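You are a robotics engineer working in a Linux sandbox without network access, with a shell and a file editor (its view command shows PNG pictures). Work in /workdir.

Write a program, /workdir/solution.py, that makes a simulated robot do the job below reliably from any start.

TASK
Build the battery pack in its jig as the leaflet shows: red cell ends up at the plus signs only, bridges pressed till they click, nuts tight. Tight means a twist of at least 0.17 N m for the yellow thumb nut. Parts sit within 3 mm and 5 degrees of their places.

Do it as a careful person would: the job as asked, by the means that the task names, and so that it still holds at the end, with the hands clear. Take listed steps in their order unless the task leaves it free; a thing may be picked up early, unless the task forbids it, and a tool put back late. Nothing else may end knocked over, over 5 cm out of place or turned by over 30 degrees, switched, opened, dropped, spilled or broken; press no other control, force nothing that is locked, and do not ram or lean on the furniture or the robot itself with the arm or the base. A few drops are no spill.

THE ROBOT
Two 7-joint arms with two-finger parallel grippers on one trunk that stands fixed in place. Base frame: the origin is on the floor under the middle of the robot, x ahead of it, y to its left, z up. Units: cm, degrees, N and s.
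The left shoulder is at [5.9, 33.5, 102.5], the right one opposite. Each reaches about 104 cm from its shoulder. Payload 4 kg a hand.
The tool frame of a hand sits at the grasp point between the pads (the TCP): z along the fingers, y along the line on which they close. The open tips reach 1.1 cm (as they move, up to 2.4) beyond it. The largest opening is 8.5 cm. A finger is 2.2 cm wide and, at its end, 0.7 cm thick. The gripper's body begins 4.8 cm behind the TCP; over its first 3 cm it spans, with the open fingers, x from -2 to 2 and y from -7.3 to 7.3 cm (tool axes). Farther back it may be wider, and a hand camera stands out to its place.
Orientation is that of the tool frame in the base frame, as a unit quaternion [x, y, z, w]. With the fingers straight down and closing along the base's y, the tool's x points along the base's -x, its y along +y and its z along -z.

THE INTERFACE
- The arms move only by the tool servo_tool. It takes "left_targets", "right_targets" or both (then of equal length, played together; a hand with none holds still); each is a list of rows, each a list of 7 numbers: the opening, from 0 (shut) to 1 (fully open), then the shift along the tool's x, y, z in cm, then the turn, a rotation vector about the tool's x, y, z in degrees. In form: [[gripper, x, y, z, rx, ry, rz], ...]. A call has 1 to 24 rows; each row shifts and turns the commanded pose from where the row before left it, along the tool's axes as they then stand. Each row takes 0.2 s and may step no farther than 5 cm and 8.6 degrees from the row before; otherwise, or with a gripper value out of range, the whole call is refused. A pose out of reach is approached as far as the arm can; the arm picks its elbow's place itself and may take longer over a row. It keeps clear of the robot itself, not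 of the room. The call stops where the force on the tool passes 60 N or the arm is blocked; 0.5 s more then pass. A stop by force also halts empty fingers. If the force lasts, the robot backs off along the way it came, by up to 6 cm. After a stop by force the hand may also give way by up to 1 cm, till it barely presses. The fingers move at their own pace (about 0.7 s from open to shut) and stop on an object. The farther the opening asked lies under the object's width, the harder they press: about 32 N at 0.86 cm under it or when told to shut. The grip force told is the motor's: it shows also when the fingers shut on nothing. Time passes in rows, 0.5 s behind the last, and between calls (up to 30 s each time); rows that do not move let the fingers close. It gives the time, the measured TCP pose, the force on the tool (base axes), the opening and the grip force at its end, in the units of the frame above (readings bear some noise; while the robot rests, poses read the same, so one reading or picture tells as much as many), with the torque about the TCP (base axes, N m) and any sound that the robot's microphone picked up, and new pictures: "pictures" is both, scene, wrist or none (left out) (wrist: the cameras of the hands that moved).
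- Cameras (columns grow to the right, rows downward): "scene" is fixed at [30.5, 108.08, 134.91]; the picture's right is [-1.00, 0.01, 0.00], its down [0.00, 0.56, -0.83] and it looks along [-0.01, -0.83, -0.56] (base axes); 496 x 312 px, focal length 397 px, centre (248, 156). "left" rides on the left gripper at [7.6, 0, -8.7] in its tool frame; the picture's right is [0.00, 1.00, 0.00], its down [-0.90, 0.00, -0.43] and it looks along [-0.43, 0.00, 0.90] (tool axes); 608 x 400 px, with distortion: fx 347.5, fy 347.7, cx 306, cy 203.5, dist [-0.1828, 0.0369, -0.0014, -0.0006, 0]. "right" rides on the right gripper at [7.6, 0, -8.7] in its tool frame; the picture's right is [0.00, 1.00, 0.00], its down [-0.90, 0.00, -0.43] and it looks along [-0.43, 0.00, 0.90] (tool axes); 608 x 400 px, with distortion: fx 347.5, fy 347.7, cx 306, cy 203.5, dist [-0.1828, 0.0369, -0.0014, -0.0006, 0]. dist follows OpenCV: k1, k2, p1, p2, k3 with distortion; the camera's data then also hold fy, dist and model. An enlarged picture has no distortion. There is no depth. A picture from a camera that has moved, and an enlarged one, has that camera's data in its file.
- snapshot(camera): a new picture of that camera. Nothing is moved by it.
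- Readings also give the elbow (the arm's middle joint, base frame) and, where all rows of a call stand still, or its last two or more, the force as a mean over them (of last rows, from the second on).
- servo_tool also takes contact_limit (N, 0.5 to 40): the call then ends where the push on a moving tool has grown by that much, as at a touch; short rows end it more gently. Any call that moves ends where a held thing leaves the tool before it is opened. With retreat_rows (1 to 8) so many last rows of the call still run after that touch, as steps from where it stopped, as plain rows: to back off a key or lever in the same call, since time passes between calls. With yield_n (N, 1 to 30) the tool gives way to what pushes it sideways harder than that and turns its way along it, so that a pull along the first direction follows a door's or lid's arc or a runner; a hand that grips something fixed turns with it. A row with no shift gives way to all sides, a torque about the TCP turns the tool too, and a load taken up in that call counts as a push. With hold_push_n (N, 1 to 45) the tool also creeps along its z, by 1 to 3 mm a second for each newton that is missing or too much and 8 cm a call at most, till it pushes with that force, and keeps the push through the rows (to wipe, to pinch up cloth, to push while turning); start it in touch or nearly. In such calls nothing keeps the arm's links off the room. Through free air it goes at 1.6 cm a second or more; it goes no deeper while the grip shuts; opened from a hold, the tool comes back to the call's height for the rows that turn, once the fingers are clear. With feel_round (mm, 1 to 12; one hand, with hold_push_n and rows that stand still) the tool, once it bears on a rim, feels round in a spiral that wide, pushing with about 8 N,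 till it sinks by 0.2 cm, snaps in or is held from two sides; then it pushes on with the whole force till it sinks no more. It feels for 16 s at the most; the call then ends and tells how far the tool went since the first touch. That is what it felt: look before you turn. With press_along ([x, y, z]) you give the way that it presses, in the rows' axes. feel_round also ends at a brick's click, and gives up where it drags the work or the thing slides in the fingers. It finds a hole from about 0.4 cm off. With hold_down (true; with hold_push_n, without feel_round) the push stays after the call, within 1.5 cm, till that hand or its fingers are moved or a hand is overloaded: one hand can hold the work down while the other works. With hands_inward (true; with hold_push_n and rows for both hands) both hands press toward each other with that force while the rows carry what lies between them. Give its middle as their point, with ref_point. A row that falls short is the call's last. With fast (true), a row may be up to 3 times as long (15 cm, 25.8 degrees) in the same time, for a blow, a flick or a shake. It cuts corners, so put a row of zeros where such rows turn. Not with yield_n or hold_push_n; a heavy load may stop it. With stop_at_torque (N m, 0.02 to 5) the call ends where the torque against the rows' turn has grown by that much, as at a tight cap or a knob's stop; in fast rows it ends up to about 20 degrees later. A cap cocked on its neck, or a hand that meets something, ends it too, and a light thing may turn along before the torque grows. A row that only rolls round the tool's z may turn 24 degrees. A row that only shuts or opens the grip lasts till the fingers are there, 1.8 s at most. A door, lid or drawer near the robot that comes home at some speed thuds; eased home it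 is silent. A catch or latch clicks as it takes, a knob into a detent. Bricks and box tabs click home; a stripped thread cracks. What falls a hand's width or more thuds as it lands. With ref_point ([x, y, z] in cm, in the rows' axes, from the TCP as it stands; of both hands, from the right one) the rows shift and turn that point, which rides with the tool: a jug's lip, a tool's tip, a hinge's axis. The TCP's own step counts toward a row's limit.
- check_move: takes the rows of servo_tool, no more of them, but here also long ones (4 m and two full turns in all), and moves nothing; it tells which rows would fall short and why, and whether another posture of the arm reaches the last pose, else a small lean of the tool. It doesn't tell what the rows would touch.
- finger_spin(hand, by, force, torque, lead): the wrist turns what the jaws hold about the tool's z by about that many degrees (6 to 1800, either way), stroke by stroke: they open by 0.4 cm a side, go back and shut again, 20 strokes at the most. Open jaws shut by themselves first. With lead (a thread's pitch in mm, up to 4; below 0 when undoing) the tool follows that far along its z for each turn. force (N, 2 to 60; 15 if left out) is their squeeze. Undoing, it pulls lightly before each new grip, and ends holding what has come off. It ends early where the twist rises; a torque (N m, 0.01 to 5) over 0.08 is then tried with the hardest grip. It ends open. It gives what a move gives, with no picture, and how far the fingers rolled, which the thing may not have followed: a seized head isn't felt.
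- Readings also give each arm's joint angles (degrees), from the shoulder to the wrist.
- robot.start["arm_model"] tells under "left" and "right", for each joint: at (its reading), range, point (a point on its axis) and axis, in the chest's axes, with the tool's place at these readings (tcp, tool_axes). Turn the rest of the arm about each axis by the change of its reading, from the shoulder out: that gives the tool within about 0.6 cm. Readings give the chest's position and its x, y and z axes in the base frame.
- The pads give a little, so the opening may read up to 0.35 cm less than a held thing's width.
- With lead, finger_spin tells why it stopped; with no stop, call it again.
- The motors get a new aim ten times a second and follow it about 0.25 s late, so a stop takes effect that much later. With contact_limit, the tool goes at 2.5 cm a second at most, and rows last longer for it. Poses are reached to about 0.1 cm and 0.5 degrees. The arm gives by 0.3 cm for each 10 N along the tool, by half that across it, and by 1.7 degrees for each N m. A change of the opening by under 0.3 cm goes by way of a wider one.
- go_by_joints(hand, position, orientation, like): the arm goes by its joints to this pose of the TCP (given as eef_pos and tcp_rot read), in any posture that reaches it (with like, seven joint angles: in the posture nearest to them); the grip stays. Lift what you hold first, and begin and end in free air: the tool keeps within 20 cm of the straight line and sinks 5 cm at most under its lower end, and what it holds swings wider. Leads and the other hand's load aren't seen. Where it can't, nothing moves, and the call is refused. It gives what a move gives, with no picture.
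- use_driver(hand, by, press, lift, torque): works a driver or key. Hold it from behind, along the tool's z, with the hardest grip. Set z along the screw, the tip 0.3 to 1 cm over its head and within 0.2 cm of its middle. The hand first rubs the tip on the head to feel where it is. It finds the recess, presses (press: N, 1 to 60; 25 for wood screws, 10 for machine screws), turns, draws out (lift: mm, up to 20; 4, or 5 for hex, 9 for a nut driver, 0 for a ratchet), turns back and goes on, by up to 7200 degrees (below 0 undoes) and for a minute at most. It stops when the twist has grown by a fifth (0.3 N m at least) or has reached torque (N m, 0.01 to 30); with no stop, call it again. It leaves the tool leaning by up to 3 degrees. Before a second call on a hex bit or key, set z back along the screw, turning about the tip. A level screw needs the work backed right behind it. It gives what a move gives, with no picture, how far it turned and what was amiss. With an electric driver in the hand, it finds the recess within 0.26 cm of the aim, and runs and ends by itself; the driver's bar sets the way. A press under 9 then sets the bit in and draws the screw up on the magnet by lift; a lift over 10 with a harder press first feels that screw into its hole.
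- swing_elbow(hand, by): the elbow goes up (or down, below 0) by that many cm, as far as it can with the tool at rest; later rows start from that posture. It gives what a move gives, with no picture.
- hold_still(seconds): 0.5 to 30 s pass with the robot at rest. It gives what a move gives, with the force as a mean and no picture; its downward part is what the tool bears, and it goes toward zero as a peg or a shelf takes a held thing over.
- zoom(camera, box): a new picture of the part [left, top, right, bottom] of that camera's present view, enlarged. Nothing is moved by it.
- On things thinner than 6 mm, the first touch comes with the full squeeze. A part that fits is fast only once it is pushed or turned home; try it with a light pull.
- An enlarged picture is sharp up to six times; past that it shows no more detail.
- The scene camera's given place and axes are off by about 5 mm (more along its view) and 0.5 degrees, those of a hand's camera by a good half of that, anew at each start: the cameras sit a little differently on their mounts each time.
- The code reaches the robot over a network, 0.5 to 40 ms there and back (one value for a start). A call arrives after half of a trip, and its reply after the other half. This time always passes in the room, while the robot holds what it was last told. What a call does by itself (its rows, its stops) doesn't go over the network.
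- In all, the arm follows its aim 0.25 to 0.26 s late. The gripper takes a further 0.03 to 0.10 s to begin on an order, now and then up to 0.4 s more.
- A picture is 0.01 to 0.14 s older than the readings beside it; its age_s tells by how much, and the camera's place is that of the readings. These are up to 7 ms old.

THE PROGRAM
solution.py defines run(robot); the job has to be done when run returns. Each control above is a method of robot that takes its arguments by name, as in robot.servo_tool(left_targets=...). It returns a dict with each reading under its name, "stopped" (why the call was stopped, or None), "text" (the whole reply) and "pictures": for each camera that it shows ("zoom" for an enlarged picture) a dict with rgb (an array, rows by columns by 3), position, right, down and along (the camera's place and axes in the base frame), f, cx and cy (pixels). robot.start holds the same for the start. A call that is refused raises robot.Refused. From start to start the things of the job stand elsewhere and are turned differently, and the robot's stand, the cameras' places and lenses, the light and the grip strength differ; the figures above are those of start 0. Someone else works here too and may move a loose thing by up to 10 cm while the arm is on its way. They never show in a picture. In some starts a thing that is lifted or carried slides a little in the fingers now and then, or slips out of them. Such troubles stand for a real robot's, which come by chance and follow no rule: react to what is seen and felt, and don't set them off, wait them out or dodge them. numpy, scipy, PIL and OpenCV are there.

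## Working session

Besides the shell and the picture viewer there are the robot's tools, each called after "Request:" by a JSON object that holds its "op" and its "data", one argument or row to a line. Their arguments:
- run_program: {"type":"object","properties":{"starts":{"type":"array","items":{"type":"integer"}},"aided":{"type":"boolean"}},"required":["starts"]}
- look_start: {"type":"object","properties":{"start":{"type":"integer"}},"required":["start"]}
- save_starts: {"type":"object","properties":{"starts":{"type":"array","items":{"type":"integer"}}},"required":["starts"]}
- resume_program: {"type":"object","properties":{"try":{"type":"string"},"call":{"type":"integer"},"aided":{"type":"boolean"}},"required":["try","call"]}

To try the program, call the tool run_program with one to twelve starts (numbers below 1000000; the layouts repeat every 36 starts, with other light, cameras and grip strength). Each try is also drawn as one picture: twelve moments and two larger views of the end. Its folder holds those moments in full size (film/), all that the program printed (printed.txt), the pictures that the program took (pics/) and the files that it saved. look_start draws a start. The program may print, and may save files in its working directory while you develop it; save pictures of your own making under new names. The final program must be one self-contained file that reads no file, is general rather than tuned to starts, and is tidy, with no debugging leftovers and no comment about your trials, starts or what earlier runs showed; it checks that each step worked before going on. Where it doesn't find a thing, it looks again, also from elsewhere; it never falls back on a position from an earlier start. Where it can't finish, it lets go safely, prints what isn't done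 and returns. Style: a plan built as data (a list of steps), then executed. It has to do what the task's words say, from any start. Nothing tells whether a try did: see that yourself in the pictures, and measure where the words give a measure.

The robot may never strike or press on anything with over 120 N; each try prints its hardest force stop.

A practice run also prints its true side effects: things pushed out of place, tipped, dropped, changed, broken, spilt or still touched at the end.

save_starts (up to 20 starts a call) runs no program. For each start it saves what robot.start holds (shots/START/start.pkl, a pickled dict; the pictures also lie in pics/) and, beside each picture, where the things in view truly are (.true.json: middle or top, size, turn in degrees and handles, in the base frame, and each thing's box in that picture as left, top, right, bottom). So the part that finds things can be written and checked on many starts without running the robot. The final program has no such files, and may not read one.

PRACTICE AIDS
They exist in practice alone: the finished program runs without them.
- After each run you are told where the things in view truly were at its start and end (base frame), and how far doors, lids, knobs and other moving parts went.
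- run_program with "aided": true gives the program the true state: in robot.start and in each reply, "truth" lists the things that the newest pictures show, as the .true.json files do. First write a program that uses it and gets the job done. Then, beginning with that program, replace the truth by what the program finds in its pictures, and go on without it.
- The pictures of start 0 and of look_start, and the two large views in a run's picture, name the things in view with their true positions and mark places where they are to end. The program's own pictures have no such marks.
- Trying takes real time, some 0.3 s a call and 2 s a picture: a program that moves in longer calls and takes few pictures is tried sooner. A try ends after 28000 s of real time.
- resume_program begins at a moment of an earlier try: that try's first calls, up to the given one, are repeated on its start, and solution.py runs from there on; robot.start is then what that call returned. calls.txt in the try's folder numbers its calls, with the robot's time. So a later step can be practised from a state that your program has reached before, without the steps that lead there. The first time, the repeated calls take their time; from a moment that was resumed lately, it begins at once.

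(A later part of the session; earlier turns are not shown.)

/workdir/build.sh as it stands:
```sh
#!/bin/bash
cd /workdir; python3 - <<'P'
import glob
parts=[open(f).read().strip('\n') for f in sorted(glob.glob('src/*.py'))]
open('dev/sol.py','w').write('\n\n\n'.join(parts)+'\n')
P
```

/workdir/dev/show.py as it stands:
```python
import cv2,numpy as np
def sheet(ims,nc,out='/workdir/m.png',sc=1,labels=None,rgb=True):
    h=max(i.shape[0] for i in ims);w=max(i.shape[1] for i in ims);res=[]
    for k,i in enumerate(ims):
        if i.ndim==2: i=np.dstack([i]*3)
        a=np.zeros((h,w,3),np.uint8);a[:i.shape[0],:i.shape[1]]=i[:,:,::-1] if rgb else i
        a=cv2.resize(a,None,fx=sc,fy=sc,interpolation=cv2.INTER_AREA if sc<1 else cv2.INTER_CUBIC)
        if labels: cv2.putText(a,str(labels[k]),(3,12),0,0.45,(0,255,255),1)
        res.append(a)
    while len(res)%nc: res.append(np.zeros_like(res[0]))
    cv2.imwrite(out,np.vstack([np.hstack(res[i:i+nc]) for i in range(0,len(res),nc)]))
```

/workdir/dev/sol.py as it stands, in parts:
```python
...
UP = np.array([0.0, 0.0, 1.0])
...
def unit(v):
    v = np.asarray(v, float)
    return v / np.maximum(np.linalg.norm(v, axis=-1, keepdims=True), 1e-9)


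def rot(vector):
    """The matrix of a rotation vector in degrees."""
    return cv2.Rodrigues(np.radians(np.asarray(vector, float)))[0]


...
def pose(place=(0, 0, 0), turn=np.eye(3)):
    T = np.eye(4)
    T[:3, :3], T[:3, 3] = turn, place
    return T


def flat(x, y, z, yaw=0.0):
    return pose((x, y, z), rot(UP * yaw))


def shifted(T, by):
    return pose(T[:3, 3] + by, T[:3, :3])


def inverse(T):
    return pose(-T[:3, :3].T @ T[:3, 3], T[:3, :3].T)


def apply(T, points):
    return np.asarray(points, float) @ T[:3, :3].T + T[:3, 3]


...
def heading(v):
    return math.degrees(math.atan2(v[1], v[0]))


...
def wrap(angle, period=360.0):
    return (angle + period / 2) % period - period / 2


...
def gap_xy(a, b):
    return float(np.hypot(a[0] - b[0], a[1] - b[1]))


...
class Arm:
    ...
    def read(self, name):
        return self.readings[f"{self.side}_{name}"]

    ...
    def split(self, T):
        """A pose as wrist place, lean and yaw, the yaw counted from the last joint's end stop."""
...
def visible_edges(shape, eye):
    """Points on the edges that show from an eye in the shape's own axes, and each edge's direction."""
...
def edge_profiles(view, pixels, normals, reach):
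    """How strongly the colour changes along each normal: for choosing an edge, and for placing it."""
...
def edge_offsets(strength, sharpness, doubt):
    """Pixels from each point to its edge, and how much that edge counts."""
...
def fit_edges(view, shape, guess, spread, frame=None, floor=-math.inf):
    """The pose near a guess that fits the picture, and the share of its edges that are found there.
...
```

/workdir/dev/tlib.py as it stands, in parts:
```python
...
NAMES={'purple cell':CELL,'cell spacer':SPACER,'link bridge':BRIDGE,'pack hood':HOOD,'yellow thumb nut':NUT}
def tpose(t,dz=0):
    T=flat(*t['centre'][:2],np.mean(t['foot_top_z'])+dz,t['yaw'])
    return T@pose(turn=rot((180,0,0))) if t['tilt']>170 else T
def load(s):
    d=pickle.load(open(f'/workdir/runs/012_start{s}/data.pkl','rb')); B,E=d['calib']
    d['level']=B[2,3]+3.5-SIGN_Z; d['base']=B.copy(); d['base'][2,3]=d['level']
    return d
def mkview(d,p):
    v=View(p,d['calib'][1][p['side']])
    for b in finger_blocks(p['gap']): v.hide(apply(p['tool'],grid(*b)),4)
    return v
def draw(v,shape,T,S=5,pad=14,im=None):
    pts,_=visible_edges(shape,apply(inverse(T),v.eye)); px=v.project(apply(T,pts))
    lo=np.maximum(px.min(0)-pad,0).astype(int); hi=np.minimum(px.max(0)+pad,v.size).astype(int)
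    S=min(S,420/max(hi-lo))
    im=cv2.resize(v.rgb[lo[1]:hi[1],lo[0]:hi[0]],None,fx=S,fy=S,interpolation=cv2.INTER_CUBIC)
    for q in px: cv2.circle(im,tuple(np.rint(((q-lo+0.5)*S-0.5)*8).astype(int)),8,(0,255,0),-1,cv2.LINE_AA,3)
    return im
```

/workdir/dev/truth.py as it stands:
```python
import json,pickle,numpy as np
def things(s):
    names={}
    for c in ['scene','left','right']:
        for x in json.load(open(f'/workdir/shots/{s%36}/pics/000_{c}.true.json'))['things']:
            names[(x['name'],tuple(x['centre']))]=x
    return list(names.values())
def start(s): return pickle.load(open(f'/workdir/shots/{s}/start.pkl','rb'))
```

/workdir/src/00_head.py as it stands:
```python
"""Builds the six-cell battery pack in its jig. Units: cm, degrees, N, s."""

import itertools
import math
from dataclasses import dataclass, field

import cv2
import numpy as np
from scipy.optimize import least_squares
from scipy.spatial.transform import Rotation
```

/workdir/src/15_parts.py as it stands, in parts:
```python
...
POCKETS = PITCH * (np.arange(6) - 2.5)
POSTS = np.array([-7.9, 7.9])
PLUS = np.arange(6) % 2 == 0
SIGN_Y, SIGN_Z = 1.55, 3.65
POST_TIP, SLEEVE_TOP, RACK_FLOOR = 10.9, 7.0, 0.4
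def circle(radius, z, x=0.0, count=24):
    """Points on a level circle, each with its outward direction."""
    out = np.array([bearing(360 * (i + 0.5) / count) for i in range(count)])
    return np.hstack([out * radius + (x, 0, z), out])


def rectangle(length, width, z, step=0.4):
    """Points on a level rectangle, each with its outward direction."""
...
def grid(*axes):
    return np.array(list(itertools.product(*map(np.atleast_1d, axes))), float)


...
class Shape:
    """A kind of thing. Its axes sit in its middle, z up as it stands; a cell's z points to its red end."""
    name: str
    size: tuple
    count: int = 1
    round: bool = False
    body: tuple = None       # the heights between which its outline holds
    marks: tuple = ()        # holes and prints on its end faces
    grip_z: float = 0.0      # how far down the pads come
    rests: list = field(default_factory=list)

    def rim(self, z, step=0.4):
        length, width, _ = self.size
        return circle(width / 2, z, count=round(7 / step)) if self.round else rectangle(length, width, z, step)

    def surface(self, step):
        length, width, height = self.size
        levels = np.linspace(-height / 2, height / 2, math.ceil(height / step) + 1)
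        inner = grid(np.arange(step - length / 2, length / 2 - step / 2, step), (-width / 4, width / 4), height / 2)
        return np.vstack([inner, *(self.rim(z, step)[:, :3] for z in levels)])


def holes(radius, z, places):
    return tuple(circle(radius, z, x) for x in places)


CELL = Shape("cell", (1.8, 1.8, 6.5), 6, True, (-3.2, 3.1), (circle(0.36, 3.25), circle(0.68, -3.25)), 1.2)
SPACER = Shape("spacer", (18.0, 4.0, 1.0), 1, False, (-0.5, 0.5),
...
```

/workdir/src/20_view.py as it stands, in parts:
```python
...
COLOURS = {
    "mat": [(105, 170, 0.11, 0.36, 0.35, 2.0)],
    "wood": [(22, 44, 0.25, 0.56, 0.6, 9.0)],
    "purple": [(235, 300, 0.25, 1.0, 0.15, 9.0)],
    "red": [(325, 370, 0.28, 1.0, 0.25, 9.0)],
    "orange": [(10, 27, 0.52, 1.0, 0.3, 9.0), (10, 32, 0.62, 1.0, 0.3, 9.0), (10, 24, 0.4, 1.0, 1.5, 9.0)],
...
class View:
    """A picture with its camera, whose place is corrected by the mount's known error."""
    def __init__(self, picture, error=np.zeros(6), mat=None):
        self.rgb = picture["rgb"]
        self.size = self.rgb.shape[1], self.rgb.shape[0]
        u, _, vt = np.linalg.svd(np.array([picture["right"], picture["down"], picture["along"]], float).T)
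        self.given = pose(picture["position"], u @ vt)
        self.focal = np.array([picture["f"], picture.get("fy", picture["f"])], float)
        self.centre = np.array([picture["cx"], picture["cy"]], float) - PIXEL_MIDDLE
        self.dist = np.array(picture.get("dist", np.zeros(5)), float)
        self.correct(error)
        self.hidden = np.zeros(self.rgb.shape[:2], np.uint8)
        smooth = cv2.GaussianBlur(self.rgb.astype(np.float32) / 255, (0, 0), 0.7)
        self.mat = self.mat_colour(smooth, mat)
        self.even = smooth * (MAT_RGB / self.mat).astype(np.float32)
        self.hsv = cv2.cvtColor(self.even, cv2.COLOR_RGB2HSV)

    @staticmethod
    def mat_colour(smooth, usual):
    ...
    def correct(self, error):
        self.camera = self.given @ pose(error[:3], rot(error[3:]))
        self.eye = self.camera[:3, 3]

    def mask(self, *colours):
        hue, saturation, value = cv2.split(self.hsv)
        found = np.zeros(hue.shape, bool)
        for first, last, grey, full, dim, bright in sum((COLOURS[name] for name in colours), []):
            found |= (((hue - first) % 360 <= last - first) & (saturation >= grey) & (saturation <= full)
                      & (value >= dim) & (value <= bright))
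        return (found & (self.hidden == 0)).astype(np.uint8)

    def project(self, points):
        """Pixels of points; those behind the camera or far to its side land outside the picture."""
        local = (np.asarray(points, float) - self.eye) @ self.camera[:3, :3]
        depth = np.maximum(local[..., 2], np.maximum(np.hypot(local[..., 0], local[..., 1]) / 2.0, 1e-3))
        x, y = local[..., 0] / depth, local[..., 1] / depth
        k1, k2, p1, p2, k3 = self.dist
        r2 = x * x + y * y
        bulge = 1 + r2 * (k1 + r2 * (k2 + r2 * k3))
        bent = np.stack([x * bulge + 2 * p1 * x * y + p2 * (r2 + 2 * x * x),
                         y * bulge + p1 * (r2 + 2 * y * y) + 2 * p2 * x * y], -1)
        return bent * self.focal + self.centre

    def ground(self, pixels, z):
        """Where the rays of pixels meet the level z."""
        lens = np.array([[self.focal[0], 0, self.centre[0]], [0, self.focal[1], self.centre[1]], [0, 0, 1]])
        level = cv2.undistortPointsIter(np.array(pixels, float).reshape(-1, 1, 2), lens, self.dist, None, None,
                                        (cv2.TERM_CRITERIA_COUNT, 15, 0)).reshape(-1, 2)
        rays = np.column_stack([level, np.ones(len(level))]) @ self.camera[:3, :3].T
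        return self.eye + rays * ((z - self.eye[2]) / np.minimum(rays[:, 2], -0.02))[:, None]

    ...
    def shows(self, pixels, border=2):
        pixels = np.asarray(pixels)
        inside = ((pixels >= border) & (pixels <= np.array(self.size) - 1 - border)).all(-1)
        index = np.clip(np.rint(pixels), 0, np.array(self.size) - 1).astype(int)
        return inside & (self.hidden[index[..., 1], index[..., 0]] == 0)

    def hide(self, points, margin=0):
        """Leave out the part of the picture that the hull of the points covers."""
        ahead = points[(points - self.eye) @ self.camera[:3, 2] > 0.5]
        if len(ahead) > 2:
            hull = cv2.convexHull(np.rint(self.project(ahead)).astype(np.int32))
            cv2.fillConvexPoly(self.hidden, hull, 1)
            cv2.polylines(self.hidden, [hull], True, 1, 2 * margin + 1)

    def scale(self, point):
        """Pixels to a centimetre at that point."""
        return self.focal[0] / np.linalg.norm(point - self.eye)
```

```bash
cd /workdir; python3 - <<'E'
s=open('/workdir/src/15_parts.py').read()
i=s.index('CELL = Shape(')
s=s[:i]+'''CELL = Shape("cell", (1.78, 1.78, 6.5), ("purple", "red"), 6, True, (-3.21, 3.15),
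             (circle(0.37, 3.25), circle(0.69, -3.25)), 1.2)
SPACER = Shape("spacer", (18.0, 4.0, 1.0), ("pale",), 1, False, (-0.5, 0.5),
               holes(0.96, 0.5, POCKETS) + holes(0.34, 0.5, POSTS), -0.25)
BRIDGE = Shape("bridge", (4.25, 1.94, 1.5), ("orange",), 3, False, (-0.34, 0.63),
               (rectangle(3.0, 0.56, 0.75, 0.3),), -0.1)
HOOD = Shape("hood", (17.94, 3.97, 1.8), ("teal",), 1, False, (-0.87, 0.9), holes(0.31, 0.9, POSTS), -0.45)
NUT = Shape("nut", (2.21, 2.21, 1.4), ("yellow",), 2, True, (-0.34, 0.7), (circle(0.3, 0.7),), -0.35)
RACK = Shape("rack", (17.5, 4.0, 2.5), ("pale",), 1, False, (-1.25, 1.25), holes(1.05, 1.25, RACK_HOLES))
BASE = Shape("base", (18.0, 4.0, SIGN_Z), ("dark",))
JIG = Shape("jig", (21.0, 6.6, 2.2), ("wood",))
'''
s=s.replace('''    size: tuple
    count''','''    size: tuple
    colours: tuple
    count''').replace('''    rests: list = field(default_factory=list)
''','')
s=s.replace('''PLUS = np''','''RACK_HOLES = 2.8 * (np.arange(6) - 2.5)
PLUS = np''')
open('/workdir/src/15_parts.py','w').write(s)
s=open('/workdir/src/20_view.py').read()
a=s.index('    def mask(self'); b=s.index('    def project')
s=s[:a]+'''    def mask(self, colours):
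        if colours not in self.masks:
            hue, saturation, value = cv2.split(self.hsv)
            found = np.zeros(hue.shape, bool)
            for first, last, grey, full, dim, bright in sum((COLOURS[name] for name in colours), []):
                found |= (((hue - first) % 360 <= last - first) & (saturation >= grey) & (saturation <= full)
                          & (value >= dim) & (value <= bright))
            self.masks[colours] = found
        return self.masks[colours]

    def test(self, points, colours):
        """For each point: whether it is in sight, and whether one of the colours shows there."""
        pixels = self.project(points)
        index = np.clip(np.rint(pixels), 0, np.array(self.size) - 1).astype(int)
        seen = self.shows(pixels)
        return seen, seen & self.mask(colours)[index[..., 1], index[..., 0]]

'''+s[b:]
s=s.replace('''        self.hsv = cv2.cvtColor(self.even, cv2.COLOR_RGB2HSV)
''','''        self.hsv = cv2.cvtColor(self.even, cv2.COLOR_RGB2HSV)
        self.masks = {}
''')
open('/workdir/src/20_view.py','w').write(s)
E
cat > src/41_spot.py <<'E'

# ---------------------------------------------------------------- spotting things by their colours

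TABLE = ("mat", "wood")
END_OVER_END, TOPPLED = rot((180, 0, 0)), rot((0, 90, 0))


@dataclass
class Probe:
    """Points round a thing, counted from the table under it, that show some colours or lack them."""
    points: np.ndarray
    colours: tuple
    share: float = 1.0
    shown: bool = True


@dataclass
class Rest:
    """A way in which a thing can stand or lie on the table, and what is then seen of it."""
    shape: Shape
    turn: np.ndarray
    height: float
    step: float
    yaws: np.ndarray
    probes: list


def border(length, width, z, step):
    return rectangle(length, width, z, step)[:, :3]


def ring(radius, z, count=10):
    return circle(radius, z, count=count)[:, :3]


def bar_rest(shape, *more):
    length, width, z = shape.size
    return Rest(shape, np.eye(3), z / 2, 0.5, np.arange(0, 180, 3.0), [
        Probe(grid((-8, -3, 3, 8), (-1.5, 1.5), z), shape.colours, 0.8),
        Probe(border(length - 1, width - 1, z, 1.2), shape.colours),
        Probe(border(length + 1.4, width + 1.4, z, 1.2), shape.colours, shown=False),
        Probe(border(length + 3, width + 3, z / 2, 2.0), TABLE, 0.45), *more])


RESTS = [
    Rest(CELL, np.eye(3), 3.25, 0.25, np.zeros(1), [
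        Probe(ring(0.63, 6.5), ("red",)), Probe(ring(1.5, 6.3), ("red",), shown=False),
        Probe(grid(0, 0, (1, 2, 3, 4, 5)), TABLE, 0.8, False)]),
    Rest(CELL, END_OVER_END, 3.25, 0.15, np.zeros(1), [
        Probe(ring(0.82, 6.8, 14), ("purple",), 0.85), Probe(ring(0.4, 6.8), ("purple", "red"), shown=False),
        Probe(grid(0, 0, (3, 4, 5)), TABLE, 0.8, False)]),
    Rest(CELL, TOPPLED, 0.9, 0.3, np.arange(0, 360, 7.5), [
        Probe(grid((-2.8, -1.4, 0, 1.5), (-0.5, 0.5), 1.1), ("purple",)),
        Probe(grid((2.6, 2.95), (-0.4, 0.4), 1.1), ("red",), 0.75),
        Probe(border(7.8, 3, 0.9, 1.0), CELL.colours, shown=False)]),
    Rest(BRIDGE, np.eye(3), 0.75, 0.3, np.arange(0, 180, 10.0), [
        Probe(border(3.6, 1.3, 1.4, 0.8), ("orange",)), Probe(border(5.4, 3.1, 1.1, 0.8), ("orange",), shown=False),
        Probe(border(6.6, 4.4, 0.5, 1.2), TABLE, 0.45)]),
    Rest(NUT, np.eye(3), 0.7, 0.25, np.zeros(1), [
        Probe(ring(0.75, 1.4), ("yellow",)), Probe(ring(1.7, 1.1, 14), ("yellow",), shown=False),
        Probe(ring(2.3, 0.5, 14), TABLE, 0.45)]),
    bar_rest(SPACER, Probe(grid(POCKETS, (-0.3, 0.3), 0.7), ("pale",), 0.6, False)),
    bar_rest(HOOD),
    bar_rest(RACK),
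]
BASE_REST = Rest(BASE, np.eye(3), 0.0, 0.7, np.arange(0, 180, 4.0), [
    Probe(grid((-7, -3.5, 0, 3.5, 7), (-0.8, 0.8), SIGN_Z), ("dark",), 0.7),
    Probe(border(26, 12, 0, 3.0), ("mat",), 0.6), Probe(border(16.6, 2.4, SIGN_Z, 1.0), ("dark",), 0.9),
    Probe(border(20.2, 6.0, 1.0, 1.2), ("mat",), shown=False), Probe(border(22.6, 8.2, 0.3, 1.2), ("mat",), 0.9)])


def board(across, up):
    """Points on the leaflet's slanting board; the middle of its lower edge is the origin."""
    return grid(across, up, 0) @ rot((63, 0, 0)).T


LEAFLET_REST = Rest(None, np.eye(3), 0.0, 1.5, np.arange(0, 360, 4.0), [
    Probe(board((-19, -7, 7, 19), (1.5, 9)), ("pale",), 0.75),
    Probe(grid(np.arange(-20, 21, 4), (-1.5, -3), 0), TABLE, 0.85),
    Probe(board(np.arange(-20, 21, 2), 1.0), ("pale",)),
    Probe(board((-20, 20), np.arange(1, 29, 2)), ("pale",)),
    Probe(board((-22.5, 22.5), np.arange(0, 12, 1.5)), ("pale",), shown=False),
    Probe(board(np.arange(-18, 19, 4), np.arange(3, 29, 4)), TABLE, shown=False)])


def spot(views, rest, places, least=0.5):
    """The scores and poses, best first and well apart, of the places at which the views show this rest."""
    turns = np.array([rot(UP * yaw).T for yaw in rest.yaws])
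    at, turn = np.divmod(np.arange(len(places) * len(turns)), len(turns))
    scores = np.ones(len(at))
    for probe in rest.probes:
        cloud = places[at, None] + (probe.points @ turns)[turn]
        seen, hits = np.sum([view.test(cloud, probe.colours) for view in views], axis=(0, 3))
        share = (hits if probe.shown else seen - hits) / np.maximum(seen, 0.5 * len(probe.points))
        scores *= np.minimum(share / probe.share, 1) * (0.97 + 0.03 * share)
        at, turn, scores = (a[scores >= least] for a in (at, turn, scores))
    found = []
    while len(scores):
        best = scores.argmax()
        found.append((scores[best], flat(*places[at[best]], rest.yaws[turn[best]])))
        apart = np.linalg.norm(places[at] - places[at[best]], axis=1) > 1.5
        at, turn, scores = at[apart], turn[apart], scores[apart]
    return found


def likely_places(view, rest, level, middle, radius):
    """Places on the table over which the view shows the rest's first colour."""
    first = rest.probes[0]
    width = 1 + 2 * round(0.6 * view.focal[0] / max(view.eye[2] - level, 10))
    mask = cv2.morphologyEx((view.mask(first.colours) & (view.hidden == 0)).astype(np.uint8), cv2.MORPH_OPEN,
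                            np.ones((2, 2)))
    pixels = np.argwhere(cv2.dilate(mask, np.ones((width, width)))[::2, ::2])[:, ::-1] * 2
    if not len(pixels):
        return np.zeros((0, 3))
    places = view.ground(pixels, level + first.points[:, 2].mean())[:, :2]
    places = places[np.linalg.norm(places - middle[:2], axis=1) < radius]
    places = np.unique(np.rint(places / rest.step) @ (1, 1j)) * rest.step
    return np.column_stack([places.real, places.imag, np.full(len(places), level)])
E
./build.sh; cat > /tmp/a.py <<'E'
import sys; sys.path.insert(0,'/workdir/dev')
from tlib import *
import truth
for s in (0,5,7,12):
    d=load(s); vs=[mkview(d,p) for p in d['pics'] if p['tag']=='over']
    for v in vs: v.correct(np.zeros(6))
    sc=View(d['start']['pictures']['scene'])
    t0=time.time()
    r=sorted(sum((spot([v],BASE_REST,likely_places(v,BASE_REST,74.2,np.array([55,0]),60),0.3) for v in vs),[]),key=lambda x:-x[0])
    print(s,[(round(float(a),2),T[:2,3],round(heading(T[:3,0]))) for a,T in r[:4]],d['base'][:2,3],round(heading(d['base'][:3,0])),round(time.time()-t0,1))
    t0=time.time()
    pl=d['base'][:3,3]+grid(np.arange(-36,37,1.5),np.arange(-36,37,1.5),0)
    r=spot(vs+[sc],LEAFLET_REST,pl,0.2)
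    lf=[t for t in d['truth'] if t['name']=='leaflet']
    print('   ',[(round(float(a),2),apply(T,(0,9.65,0))[:2],round(heading(T[:3,0]))) for a,T in r[:3]],[(t['centre'],t['yaw']) for t in lf],round(time.time()-t0,1))
E
python3 /tmp/a.py
```

```text
0 [(0.75, array([18.9, 45.5]), 92), (0.55, array([44.8, 31.5]), 84), (0.51, array([18.9, 47.6]), 92), (0.5, array([45.5, 26.6]), 84)] [45.49 31.52] -90 3.1
    [(0.69, array([74.49, 28.35]), -100), (0.33, array([82.34, 50.7 ]), -120), (0.32, array([80.16, 52.54]), -108)] [] 1.2
5 [(0.99, array([65.1, -6.3]), 44), (0.82, array([66.5, -4.9]), 44), (0.81, array([67.9, -3.5]), 44), (0.8, array([63.7, -7.7]), 44)] [65.11 -6.35] -135 2.9
    [(0.64, array([ 85.78, -23.31]), -132), (0.39, array([ 85.11, -20.75]), -124), (0.29, array([ 85.11, -23.75]), -124)] [([84.1, -22.5, 87.5], -131.0)] 1.3
7 [(0.81, array([60.2, -3.5]), 92), (0.7, array([60.2, -3.5]), 92), (0.51, array([60.2, -1.4]), 92), (0.5, array([60.2, -5.6]), 88)] [60.52 -3.49] -90 2.3
    [(0.55, array([83.53, -8.17]), -100), (0.34, array([82.12, -9.  ]), -96)] [] 1.6
12 [(0.88, array([61.6, -2.8]), 44), (0.71, array([60.2, -4.2]), 48), (0.66, array([61.6, -2.1]), 48), (0.64, array([58.8, -5.6]), 48)] [61.54 -2.83] -135 2.8
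    [(0.86, array([ 82.75, -22.22]), -140), (0.44, array([ 81.75, -23.27]), -136), (0.28, array([ 83.16, -24.51]), -148)] [([83.2, -22.0, 87.5], -139.0)] 1.3
```

```bash
cd /workdir; cat > /tmp/a.py <<'E'
import sys; sys.path.insert(0,'/workdir/dev')
from tlib import *
ims=[]
def mk(v):
    im=np.zeros_like(v.rgb)
    for n,c in dict(dark=(60,60,60),pale=(255,255,255),mat=(0,120,0),wood=(130,90,30),purple=(150,0,255),red=(255,0,0),orange=(255,130,0),yellow=(255,255,0),teal=(0,255,255)).items(): im[v.mask((n,))]=c
    im[v.hidden>0]=(0,0,120); return im
for s in (0,7):
    d=load(s); vs=[mkview(d,p) for p in d['pics'] if p['tag']=='over']+[View(d['start']['pictures']['scene'])]
    ims+=[v.rgb for v in vs]+[mk(v) for v in vs]
sheet(ims,3)
E
python3 /tmp/a.py
```

```text
(no output)
```

View /workdir/m.png

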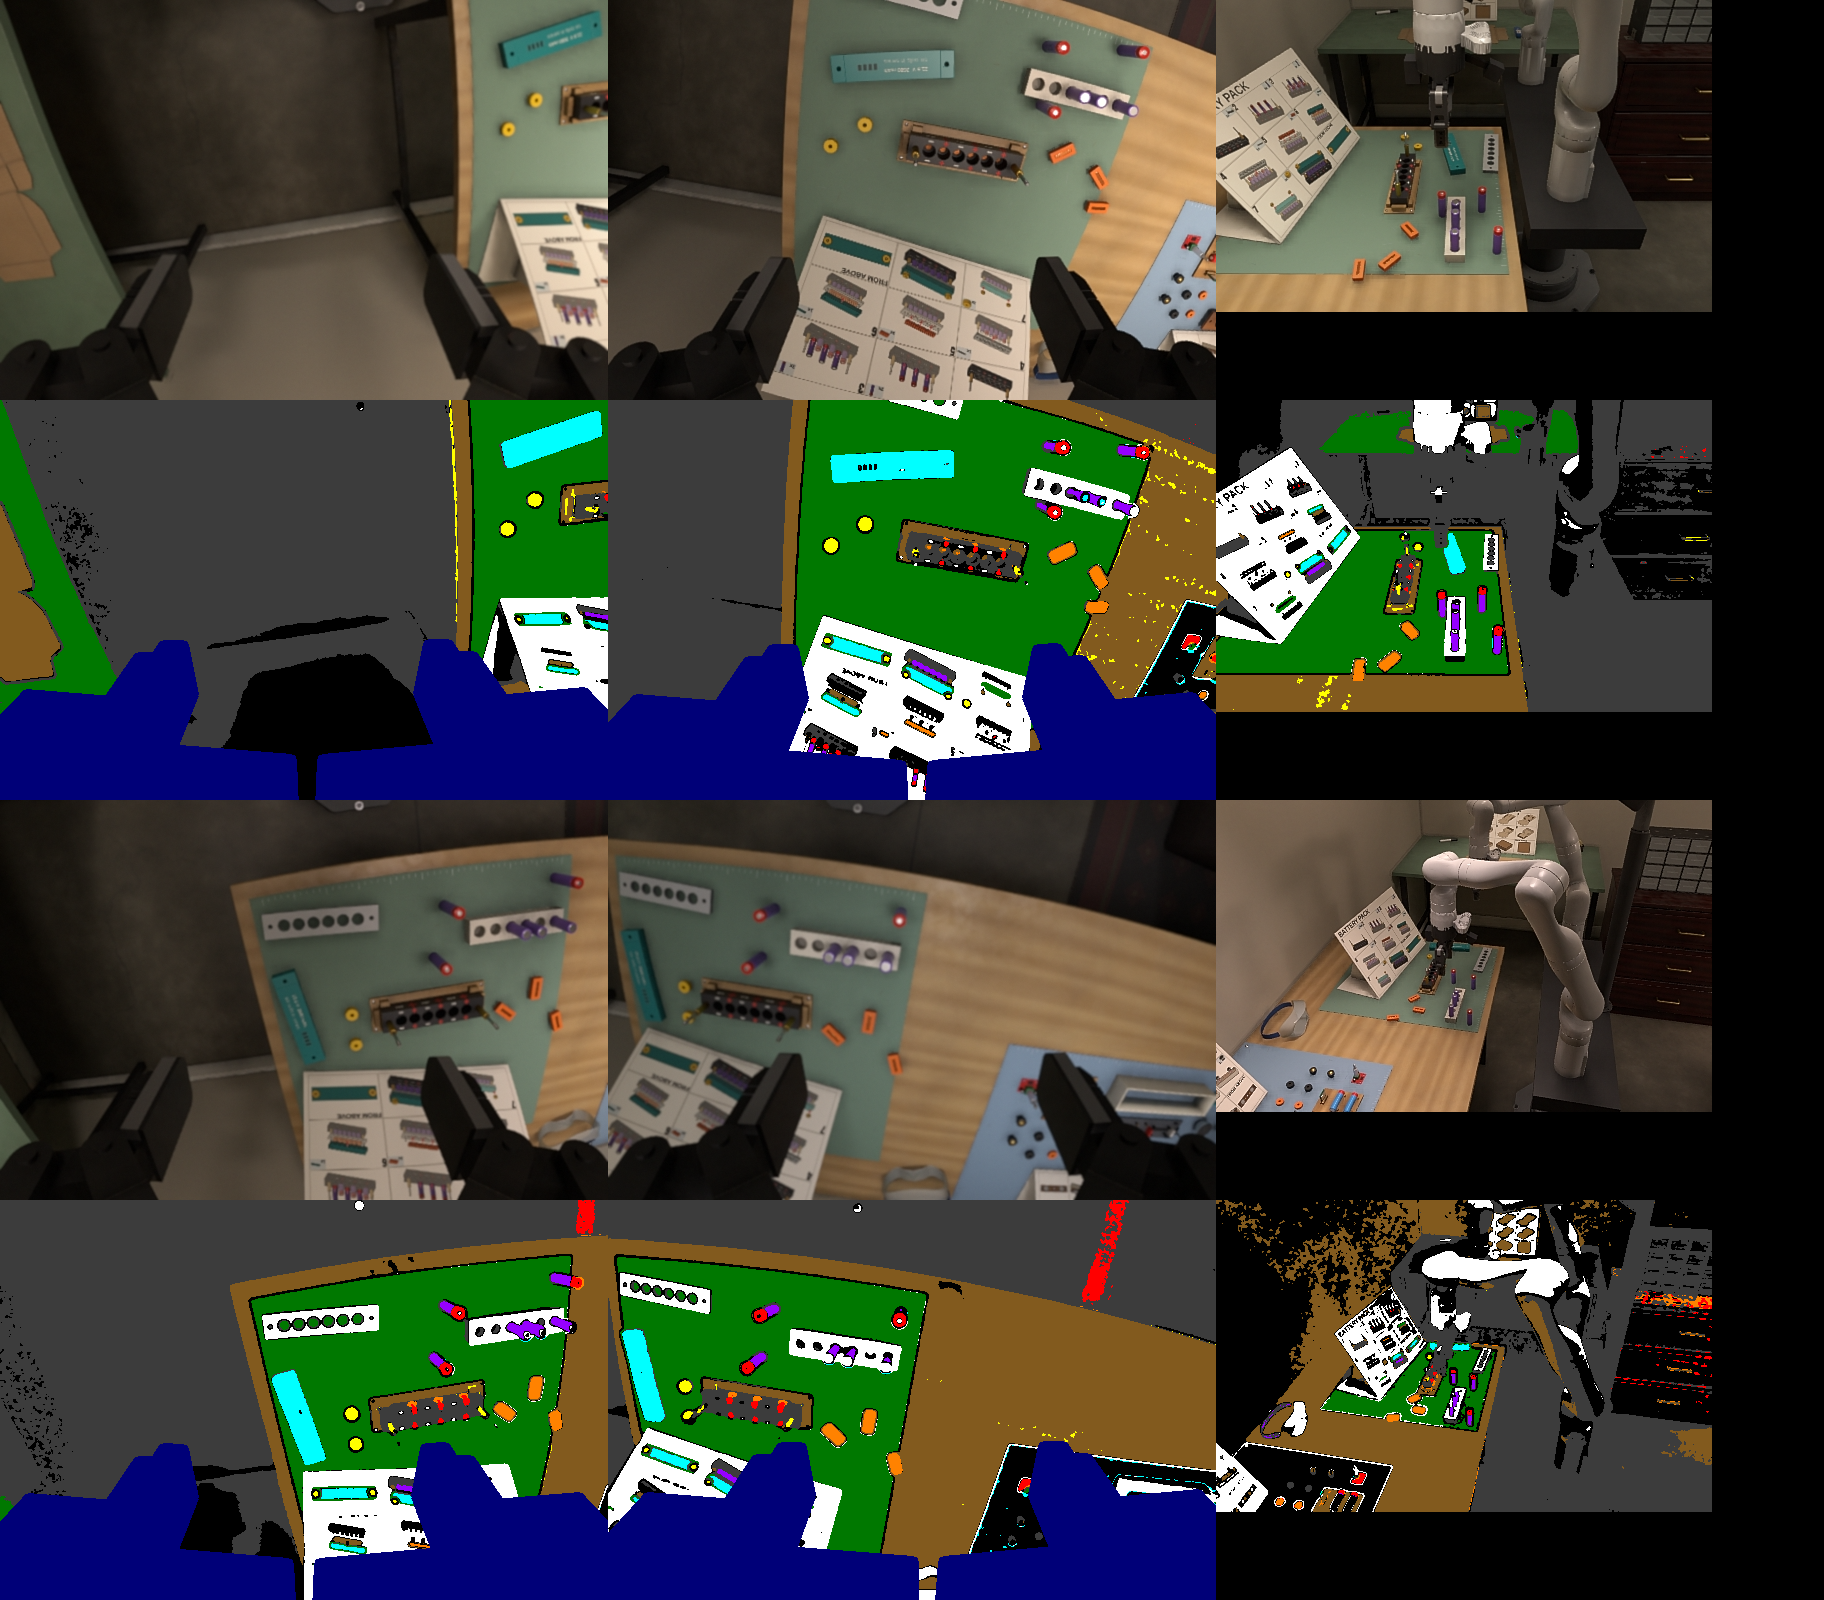

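```bash
cd /workdir; python3 - <<'E'
s=open('/workdir/src/41_spot.py').read()
a=s.index('BASE_REST = '); b=s.index('def board')
s=s[:a]+'''BASE_REST = Rest(BASE, np.eye(3), 0.0, 0.7, np.arange(0, 180, 4.0), [
    Probe(grid((-8, 0, 8), (-1.5, 1.5), 2), ("mat", "teal", "pale"), 0.7, False),
    Probe(border(26, 12, 0, 3.0), ("mat",), 0.6), Probe(border(16.6, 2.4, SIGN_Z, 1.0), ("dark", "red"), 0.5),
    Probe(border(19.6, 5.6, 1.0, 1.2), ("mat",), shown=False), Probe(border(22.6, 8.2, 0.3, 1.2), ("mat",), 0.9)])


'''+s[b:]
a=s.index('def spot('); b=s.index('def likely_places')
s=s[:a]+'''def agreement(views, probe, clouds):
    """How well the views bear out the probe at each of its placings, from 0 to 1."""
    seen, hits = np.sum([view.test(clouds, probe.colours) for view in views], axis=(0, -1))
    share = (hits if probe.shown else seen - hits) / np.maximum(seen, 0.6 * len(probe.points))
    return np.minimum(share / probe.share, 1) * (0.95 + 0.05 * share)


def spot(views, rest, places, least=0.5, yaws=None):
    """The scores and poses, best first and well apart, of the places at which the views show this rest."""
    yaws = rest.yaws if yaws is None else yaws
    turns = np.array([rot(UP * yaw).T for yaw in yaws])
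    at, turn = np.divmod(np.arange(len(places) * len(turns)), len(turns))
    scores = np.ones(len(at))
    for probe in rest.probes:
        scores *= agreement(views, probe, places[at, None] + (probe.points @ turns)[turn])
        at, turn, scores = (a[scores >= least] for a in (at, turn, scores))
    found = []
    while len(scores):
        best = scores.argmax()
        away, off = np.linalg.norm(places[at] - places[at[best]], axis=1), wrap(yaws[turn] - yaws[turn[best]])
        alike = (away < 1.5) & (np.abs(off) < 25) & (scores > 0.96 * scores[best])
        found.append((scores[best], flat(*places[at[alike]].mean(0), yaws[turn[best]] + off[alike].mean())))
        at, turn, scores = (a[away > max(1.5, 0.6 * np.abs(rest.probes[0].points[:, 0]).max())]
                            for a in (at, turn, scores))
    return found


'''+s[b:]
open('/workdir/src/41_spot.py','w').write(s)
s=open('/workdir/src/20_view.py').read()
a=s.index('    def hide(self'); b=s.index('    def scale')
s=s[:a]+'''    def cover(self, points, margin=0):
        """The part of the picture that the hull of the points covers."""
        covered = np.zeros(self.hidden.shape, np.uint8)
        ahead = points[(points - self.eye) @ self.camera[:3, 2] > 0.5]
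        if len(ahead) > 2:
            hull = cv2.convexHull(np.rint(self.project(ahead)).astype(np.int32))
            cv2.fillConvexPoly(covered, hull, 1)
            cv2.polylines(covered, [hull], True, 1, 2 * margin + 1)
        return covered > 0

'''+s[b:]
s=s.replace("self.hidden = np.zeros(self.rgb.shape[:2], np.uint8)","self.hidden = np.zeros(self.rgb.shape[:2], bool)")
s=s.replace("inside & (self.hidden[index[..., 1], index[..., 0]] == 0)","inside & ~self.hidden[index[..., 1], index[..., 0]]")
open('/workdir/src/20_view.py','w').write(s)
s=open('/workdir/src/41_spot.py').read()
s=s.replace('''cv2.morphologyEx((view.mask(first.colours) & (view.hidden == 0)).astype(np.uint8), cv2.MORPH_OPEN,
                            np.ones((2, 2)))''','''cv2.morphologyEx(np.uint8(view.mask(first.colours) & ~view.hidden), cv2.MORPH_OPEN, np.ones((2, 2)))''')
open('/workdir/src/41_spot.py','w').write(s)
s=open('/workdir/dev/tlib.py').read()
s=s.replace("v.hide(apply(p['tool'],grid(*b)),4)","v.hidden|=v.cover(apply(p['tool'],grid(*b)),4)")
open('/workdir/dev/tlib.py','w').write(s)
E
cat > src/50_bench.py <<'E'

# ---------------------------------------------------------------- what is where on the bench

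WORK_RADIUS = 52.0
MAP = grid(np.arange(0.0, 130.0), np.arange(-70.0, 90.0), 0.0)
LEAFLET_SURFACE = np.vstack([board(np.linspace(-21, 21, 29), np.linspace(0, 29.7, 21)),
                             *(grid(np.linspace(-21, 21, 15), 13.5 + 5.9 * s, 26.5 * (1 - s))
                               for s in np.linspace(0, 1, 10))])
POST_SURFACE = np.vstack([circle(0.5 if z < SLEEVE_TOP else 0.3, z, x, 8)[:, :3]
                          for x in POSTS for z in np.arange(POST_TIP, SIGN_Z, -0.4)])


@dataclass(eq=False)
class Part:
    """A thing and its pose; sharpness is the pixels to a centimetre at which that was measured."""
    shape: Shape
    pose: np.ndarray
    sharpness: float = 0.0

    @property
    def place(self):
        return self.pose[:3, 3]

    def surface(self):
        return apply(self.pose, self.shape.surface)

    def stands_on(self, point, margin=0.0):
        """Whether the point lies over or under this upright thing."""
        return (np.abs(apply(inverse(self.pose), point)[:2]) < np.array(self.shape.size[:2]) / 2 + margin).all()


class Bench:
    """The base, the leaflet, the loose parts and the fitted ones, as last seen."""

    def __init__(self, base):
        self.base = base
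        self.leaflet = None
        self.loose, self.fitted = [], []
        self.mat_seen = np.zeros(len(MAP), bool)

    @property
    def level(self):
        return self.base[2, 3]

    def all_of(self, shape):
        return [part for part in self.loose if part.shape is shape]

    def lacks(self, shape):
        return shape.count - sum(part.shape is shape for part in self.loose + self.fitted)

    def jig(self):
        return Part(JIG, self.base @ pose(UP * JIG.size[2] / 2))

    def obstacles(self, but=None):
        """Points on everything that a hand must keep off."""
        parts = [self.jig(), Part(BASE, self.base @ pose(UP * SIGN_Z / 2)), *self.loose, *self.fitted]
        points = [apply(self.base, POST_SURFACE), *(part.surface() for part in parts if part is not but)]
        return np.vstack(points if self.leaflet is None else [*points, apply(self.leaflet, LEAFLET_SURFACE)])

    def find_leaflet(self, views):
        if self.leaflet is None:
            steps = np.arange(-36, 37, LEAFLET_REST.step)
            found = spot(views, LEAFLET_REST, self.base[:3, 3] + grid(steps, steps, 0), 0.25)
            self.leaflet = found[0][1] if found else None
        if self.leaflet is not None:
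            steps = np.arange(-3, 3.1, 0.4)
            found = spot(views, LEAFLET_REST, self.leaflet[:3, 3] + grid(steps, steps, 0), 0.25,
                         heading(self.leaflet[:3, 0]) + np.arange(-5, 5.1, 1.0))
            self.leaflet = found[0][1] if found else self.leaflet

    def measure(self, view, rest, spotted):
        """The part that was spotted so, fitted to its edges, and how sure that is from 0 to 1."""
        shape, floor = rest.shape, -math.inf
        guess = spotted @ pose(UP * rest.height, rest.turn)
        if shape is CELL and rest.height > 2 and any(rack.stands_on(guess[:3, 3]) for rack in self.all_of(RACK)):
            guess, floor = shifted(guess, UP * RACK_FLOOR), self.level + RACK.size[2] + 0.3
        slack = 0.3 + rest.step
        turn = 0.0 if len(rest.yaws) == 1 else rest.yaws[1]
        T, edges = fit_edges(view, shape, guess, (slack, slack, 0, 0, 0, turn), floor=floor)
        return Part(shape, T, view.scale(T[:3, 3]) * edges), edges

    def sightings(self, view, shape):
        """The loose parts of one shape in a picture; no two of them claim the same pixels."""
        candidates = []
        for rest in (rest for rest in RESTS if rest.shape is shape):
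            places = likely_places(view, rest, self.level, self.base[:3, 3], WORK_RADIUS)
            for score, spotted in spot([view], rest, places)[:3 * shape.count]:
                if not self.jig().stands_on(spotted[:3, 3]):
                    part, edges = self.measure(view, rest, spotted)
                    candidates.append((score * edges ** 2, edges, part))
        found, claimed = [], np.zeros_like(view.hidden)
        for _, edges, part in sorted(candidates, key=lambda c: -c[0]):
            covered = view.cover(part.surface()) & ~view.hidden
            if edges > 0.6 and view.mask(shape.colours)[covered].mean() > 0.33 and claimed[covered].mean() < 0.6:
                found.append(part)
                claimed |= covered
        return found

    def vanished(self, view, part):
        """Whether the picture shows the bare table where the part should be."""
        seen, bare = view.test(part.place + 0.7 * (part.surface() - part.place), TABLE)
        return view.scale(part.place) > 6 and seen.mean() > 0.6 and bare.sum() > 0.65 * seen.sum()

    def observe(self, view):
        """Bring the loose parts up to date with a picture. Gives those that it shows."""
        if self.leaflet is not None:
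            view.hidden |= view.cover(apply(self.leaflet, LEAFLET_SURFACE))
        self.mat_seen |= view.test(MAP + UP * self.level, ("mat",))[1]
        shown = []
        for shape in (RACK, SPACER, HOOD, CELL, BRIDGE, NUT):
            if sum(part.shape is shape for part in self.fitted) == shape.count:
                continue
            for new in self.sightings(view, shape):
                reach = 1.4 if shape.round else shape.size[1]
                known = next((part for part in self.all_of(shape) if gap_xy(part.place, new.place) < reach), None)
                if known is None:
                    self.loose.append(new)
                elif new.sharpness > 0.8 * known.sharpness or gap_xy(known.place, new.place) > 6 / new.sharpness:
                    known.pose, known.sharpness = new.pose, new.sharpness
                shown.append(known or new)
        self.loose = [part for part in self.loose if part in shown or not self.vanished(view, part)]
        return shown
E
python3 - <<'E'
s=open('/workdir/src/15_parts.py').read()
a=s.index('    def surface(self'); b=s.index('def holes')
s=s[:a]+'''    @cached_property
    def surface(self):
        length, width, height = self.size
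        step = 0.45 if length < 9 else 0.7
        top = grid(np.arange(step - length / 2, length / 2 - step / 2, step), (-width / 5, width / 5), height / 2)
        levels = np.linspace(-height / 2, height / 2, math.ceil(height / step) + 1)
        return np.vstack([top, *(self.rim(z, step)[:, :3] for z in levels)])


'''+s[b:]
open('/workdir/src/15_parts.py','w').write(s)
s=open('/workdir/src/00_head.py').read()
s=s.replace("from dataclasses import dataclass, field\n","from dataclasses import dataclass\nfrom functools import cached_property\n")
open('/workdir/src/00_head.py','w').write(s)
E
./build.sh; cat > /tmp/a.py <<'E'
import sys; sys.path.insert(0,'/workdir/dev')
from tlib import *
import truth
for s in (0,5,7,12):
    d=load(s); vs=[mkview(d,p) for p in d['pics'] if p['tag']=='over']
    sc=View(d['start']['pictures']['scene'])
    t0=time.time()
    pl=grid(np.arange(20,100,.7),np.arange(-50,60,.7),74.2); pl=pl[agreement(vs,Probe(ring(12.5,0,16),("mat",),0.4),pl[:,None]+ring(12.5,0,16))>0.9]
    r=spot(vs,BASE_REST,pl,0.3)
    print(s,[(round(float(a),2),T[:2,3],round(heading(T[:3,0]))) for a,T in r[:4]],d['base'][:2,3],round(heading(d['base'][:3,0])),round(time.time()-t0,1))
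    b=Bench(d['base']); lf=[(t['centre'][:2],t['yaw']) for t in d['truth'] if t['name']=='leaflet']
    for V in (vs+[sc],vs+[mkview(d,p) for p in d['pics'] if p['tag']=='base']):
        b.find_leaflet(V); print('   ',apply(b.leaflet,(0,9.65,0))[:2],round(heading(b.leaflet[:3,0]),1),lf)
    for i,p in enumerate(d['pics']):
        if p['tag'] in('basez','park'): continue
        t0=time.time(); sh=b.observe(mkview(d,p)); bad=[]
        for part in sh:
            ts=[t for t in d['truth'] if NAMES.get(t['name']) is part.shape]
            if not ts: continue
            t=min(ts,key=lambda t:gap_xy(t['centre'],part.place)); e=gap_xy(t['centre'],part.place)
            if e>0.35 or abs(tpose(t)[2,2]-part.pose[2,2])>.5: bad.append((part.shape.name,part.place,round(e,2),round(part.pose[2,2]),round(part.sharpness,1)))
        if bad or time.time()-t0>1.0 or i<3: print('  ',i,p['tag'],len(sh),round(time.time()-t0,2),bad,[b.lacks(x) for x in (RACK,SPACER,HOOD,CELL,BRIDGE,NUT)])
    print('  end',[b.lacks(x) for x in (RACK,SPACER,HOOD,CELL,BRIDGE,NUT)],[ (apply(inverse(b.base),r.place),round(r.sharpness)) for r in b.all_of(RACK)])
E
python3 /tmp/a.py
```

```text
0 [(0.97, array([45.67, 31.67]), 89), (0.54, array([45.9, 24.9]), 92), (0.51, array([45.9, 37.5]), 88), (0.33, array([35.4,  1.1]), 0)] [45.49 31.52] -90 2.1
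    [73.9  28.34] -99.8 []
    [74.18 28.74] -99.9 []
   0 over 3 0.15 [] [1, 1, 0, 6, 3, 0]
   2 over 10 0.41 [] [0, 1, 0, 3, 0, 0]
   6 base 6 0.27 [('bridge', array([50.09, 57.81, 75.16]), 0.78, 1, np.float64(5.8))] [0, 0, 0, 1, 2, 0]
   10 base 5 0.34 [('bridge', array([45.33, 55.6 , 75.16]), 0.62, 1, np.float64(5.0))] [0, 0, 0, 0, 2, 0]
   29 purple cell 5 0.22 [('cell', array([21.96, 51.8 , 75.31]), 2.41, 0, np.float64(7.6))] [-1, 0, 0, -1, 0, 0]
  end [-1, 0, 0, -1, 0, 0] [(array([-15.55, -12.99,   1.25]), 10), (array([-10.04, -13.1 ,   1.25]), 7)]
5 [(0.85, array([64.8, -6.6]), 44), (0.59, array([68.65, -2.75]), 44), (0.5, array([ 60.42, -10.8 ]), 42), (0.49, array([73.2, -1. ]), 24)] [65.11 -6.35] -135 3.0
    [ 85.4  -22.85] -130.0 [([84.1, -22.5], -131.0)]
    [ 83.98 -22.74] -131.0 [([84.1, -22.5], -131.0)]
   0 over 11 0.41 [('spacer', array([67.9 , 14.62, 74.66]), 22.87, 1, np.float64(2.9)), ('cell', array([61.31, 16.96, 75.06]), 2.6, 0, np.float64(4.6))] [0, -1, 0, 3, 1, 0]
   2 over 11 0.43 [('cell', array([65.41, 13.3 , 75.06]), 0.63, 0, np.float64(4.0)), ('bridge', array([96.79,  1.91, 74.91]), 0.82, 1, np.float64(3.0)), ('nut', array([ 55.63, -20.  ,  74.86]), 0.4, 1, np.float64(4.7))] [0, -1, 0, 1, 0, 0]
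   4 base 11 0.43 [('cell', array([72.08, 18.93, 77.81]), 0.36, -1, np.float64(8.5))] [0, -1, 0, 0, 0, 0]
   10 base 8 0.49 [('cell', array([58.66, 17.23, 75.06]), 2.42, 0, np.float64(6.3))] [0, -1, 0, -1, 0, 0]
   18 base 10 0.4 [('cell', array([66.09, 13.06, 77.81]), 0.39, -1, np.float64(9.0))] [0, -1, 0, -1, 0, 0]
   30 purple cell 10 0.42 [('spacer', array([47.23, -2.11, 74.66]), 4.55, 1, np.float64(9.0)), ('hood', array([ 50.06, -24.27,  75.06]), 5.68, 1, np.float64(7.6))] [0, -2, -1, 0, 0, 0]
   34 link bridge 7 0.32 [('cell', array([57.4 , -1.26, 75.06]), 2.23, 0, np.float64(7.4))] [0, -2, -1, -1, 0, 0]
  end [0, -2, -1, -1, 0, 0] [(array([-15.48, -13.08,   1.25]), 12)]
7 [(0.9, array([60.6, -3.8]), 88), (0.61, array([76.35, -3.8 ]), 86), (0.6, array([60.6, -8.7]), 88), (0.56, array([60.6 ,  1.45]), 92)] [60.52 -3.49] -90 3.3
    [83.19 -7.98] -97.7 []
    [83.03 -8.9 ] -99.3 []
   0 over 12 0.43 [] [0, 0, 0, 2, 0, 0]
   2 over 11 0.46 [('bridge', array([68.54, 22.97, 75.11]), 0.36, 1, np.float64(5.2))] [0, 0, 0, 2, 0, 0]
   4 base 9 0.39 [('hood', array([ 60.39, -26.1 ,  75.26]), 1.81, 1, np.float64(6.0))] [0, 0, 0, 2, 0, 0]
   8 base 9 0.39 [('cell', array([38.86, 21.46, 75.26]), 2.33, 0, np.float64(5.7))] [0, 0, 0, -1, 0, 0]
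   14 cell spacer 3 0.3 [('hood', array([ 58.06, -26.38,  75.26]), 0.54, 1, np.float64(9.1))] [0, 0, 0, -1, 0, 0]
   24 base 10 0.46 [('cell', array([38.52, 21.  , 75.26]), 2.36, 0, np.float64(5.6))] [0, 0, 0, -1, 0, 0]
  end [0, 0, 0, -1, 0, 0] [(array([-15.44, -12.7 ,   1.25]), 7)]
12 [(0.83, array([61.65, -2.75]), 46), (0.55, array([73.2 ,  2.85]), 4), (0.53, array([65.15,  0.75]), 46), (0.51, array([24.43, -8.47]), 135)] [61.54 -2.83] -135 3.1
    [ 82.61 -22.16] -139.5 [([83.2, -22.0], -139.0)]
    [ 83.25 -21.98] -138.9 [([83.2, -22.0], -139.0)]
   0 over 14 0.39 [('spacer', array([63.59, 17.79, 74.73]), 27.31, 1, np.float64(3.1)), ('cell', array([60.43, 29.76, 75.13]), 2.13, 0, np.float64(3.8)), ('bridge', array([83.61, 11.67, 74.98]), 0.39, 1, np.float64(3.8)), ('bridge', array([72.93, -4.67, 74.98]), 1.59, 1, np.float64(4.3))] [0, -1, 0, 1, 0, 0]
   2 over 10 0.39 [] [0, -1, 0, 0, 0, 0]
   17 yellow thumb nut 4 0.39 [('hood', array([ 48.74, -21.8 ,  75.13]), 1.45, 1, np.float64(10.1))] [-1, -1, 0, -1, 0, 0]
   18 base 9 0.35 [('cell', array([59.21, 27.38, 77.48]), 0.55, 1, np.float64(6.0))] [-1, -1, 0, -1, 0, 0]
   20 base 7 0.37 [('cell', array([70.12, 14.78, 75.13]), 2.42, 0, np.float64(6.8))] [-1, -1, 0, -2, 0, 0]
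   24 base 9 0.33 [('hood', array([ 46.85, -20.05,  75.13]), 1.14, 1, np.float64(5.9))] [-1, -1, 0, -2, 0, 0]
  end [-2, -1, 0, 0, 0, 0] [(array([-15.43, -12.93,   1.25]), 8), (array([ 11.15, -14.31,   1.25]), 10), (array([-10.11, -13.03,   1.25]), 7)]
```

```bash
cd /workdir; cat > /tmp/b.py <<'E'
import sys; sys.path.insert(0,'/workdir/dev')
from tlib import *
def build(sh,th):
    sh.size=(th[0],th[1],2.5); sh.body=(-1.25,th[2]); sh.marks=holes(th[3],th[2],RACK_HOLES*th[4])
sh=RACK; th=np.array([17.5,4,1.25,1.05,1.0]); obs=[]; ims=[]
for s in (0,5,7,12):
    d=load(s)
    for i,p in enumerate(d['pics']):
        v=mkview(d,p); T=d['base']@flat(-15.5,-13,1.25)
        if v.shows(v.project(apply(T,RACK.surface))).mean()>0.95 and v.scale(T[:3,3])>9: obs.append((v,T))
for it in range(8):
    build(sh,th); H=np.eye(len(th))*1; g=np.zeros(len(th)); n=0; qs=[]
    for v,T in obs:
        F,q=fit_edges(v,sh,T,(0.3,0.3,0,0,0,2)); qs.append(q)
        if it==7 and len(ims)<4: ims.append(draw(v,sh,F))
        eye=apply(inverse(F),v.eye); pts,dr=visible_edges(sh,eye); px=v.project(apply(F,pts)); ok=v.shows(px)
        nr=unit(v.project(apply(F,pts+.01*dr))-px)[:,::-1]*(1,-1)
        off,tr=edge_offsets(*edge_profiles(v,px,nr,14),3.0); w=tr*ok/(1+(off/2.0)**2)
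        J=[]
        try:
            for k in range(len(th)):
                build(sh,th+1e-4*np.eye(len(th))[k]); J.append(((v.project(apply(F,visible_edges(sh,eye)[0]))-px)*nr).sum(1)/1e-4)
        except ValueError: build(sh,th); continue
        build(sh,th); J=np.array(J).T
        K=np.array([((v.project(apply(shifted(F,e[:3]*1e-3)@flat(0,0,0,e[3]*1e-3),pts))-px)*nr).sum(1)/1e-3 for e in np.eye(4)[[0,1,3]]]).T
        sw=np.sqrt(w)[:,None]; J*=sw; K*=sw; r=off*sw[:,0]; Pk=K@np.linalg.pinv(K); J-=Pk@J
        H+=J.T@J; g+=J.T@r; n+=1
    th=th+np.linalg.solve(H,g)
print(sh.name,n,len(qs),np.round(th,3).tolist(),np.mean(qs))
for s,i,c in((0,29,(24.1,52.9)),(5,10,(59.6,15)),(5,34,(59.3,-.1)),(7,8,(39.5,19.5)),(12,20,(69.8,12.4)),(12,18,(59.2,27.4))):
    d=load(s); v=mkview(d,d['pics'][i]); t=min((t for t in d['truth'] if t['name']=='purple cell'),key=lambda t:gap_xy(t['centre'],c))
    F,q=fit_edges(v,CELL,tpose(t,d['level']-74.2),(.3,.3,0,0,0,0)); ims.append(draw(v,CELL,F))
    print(s,i,round(q,2),[round(float(agreement([v],p,p.points+(*F[:2,3],d['level']))),2) for p in RESTS[0].probes])
sheet(ims,5,sc=0.8)
E
python3 /tmp/b.py
```

```text
rack 14 14 [17.431, 4.038, 0.898, 1.012, 1.002] 0.7989492842129299
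0 29 1.0 [0.0, 0.66, 1.0]
5 10 1.0 [0.0, 0.16, 1.0]
5 34 1.0 [0.66, 0.49, 0.0]
7 8 1.0 [0.0, 0.32, 1.0]
12 20 1.0 [0.0, 0.0, 1.0]
12 18 1.0 [0.66, 0.49, 1.0]
```

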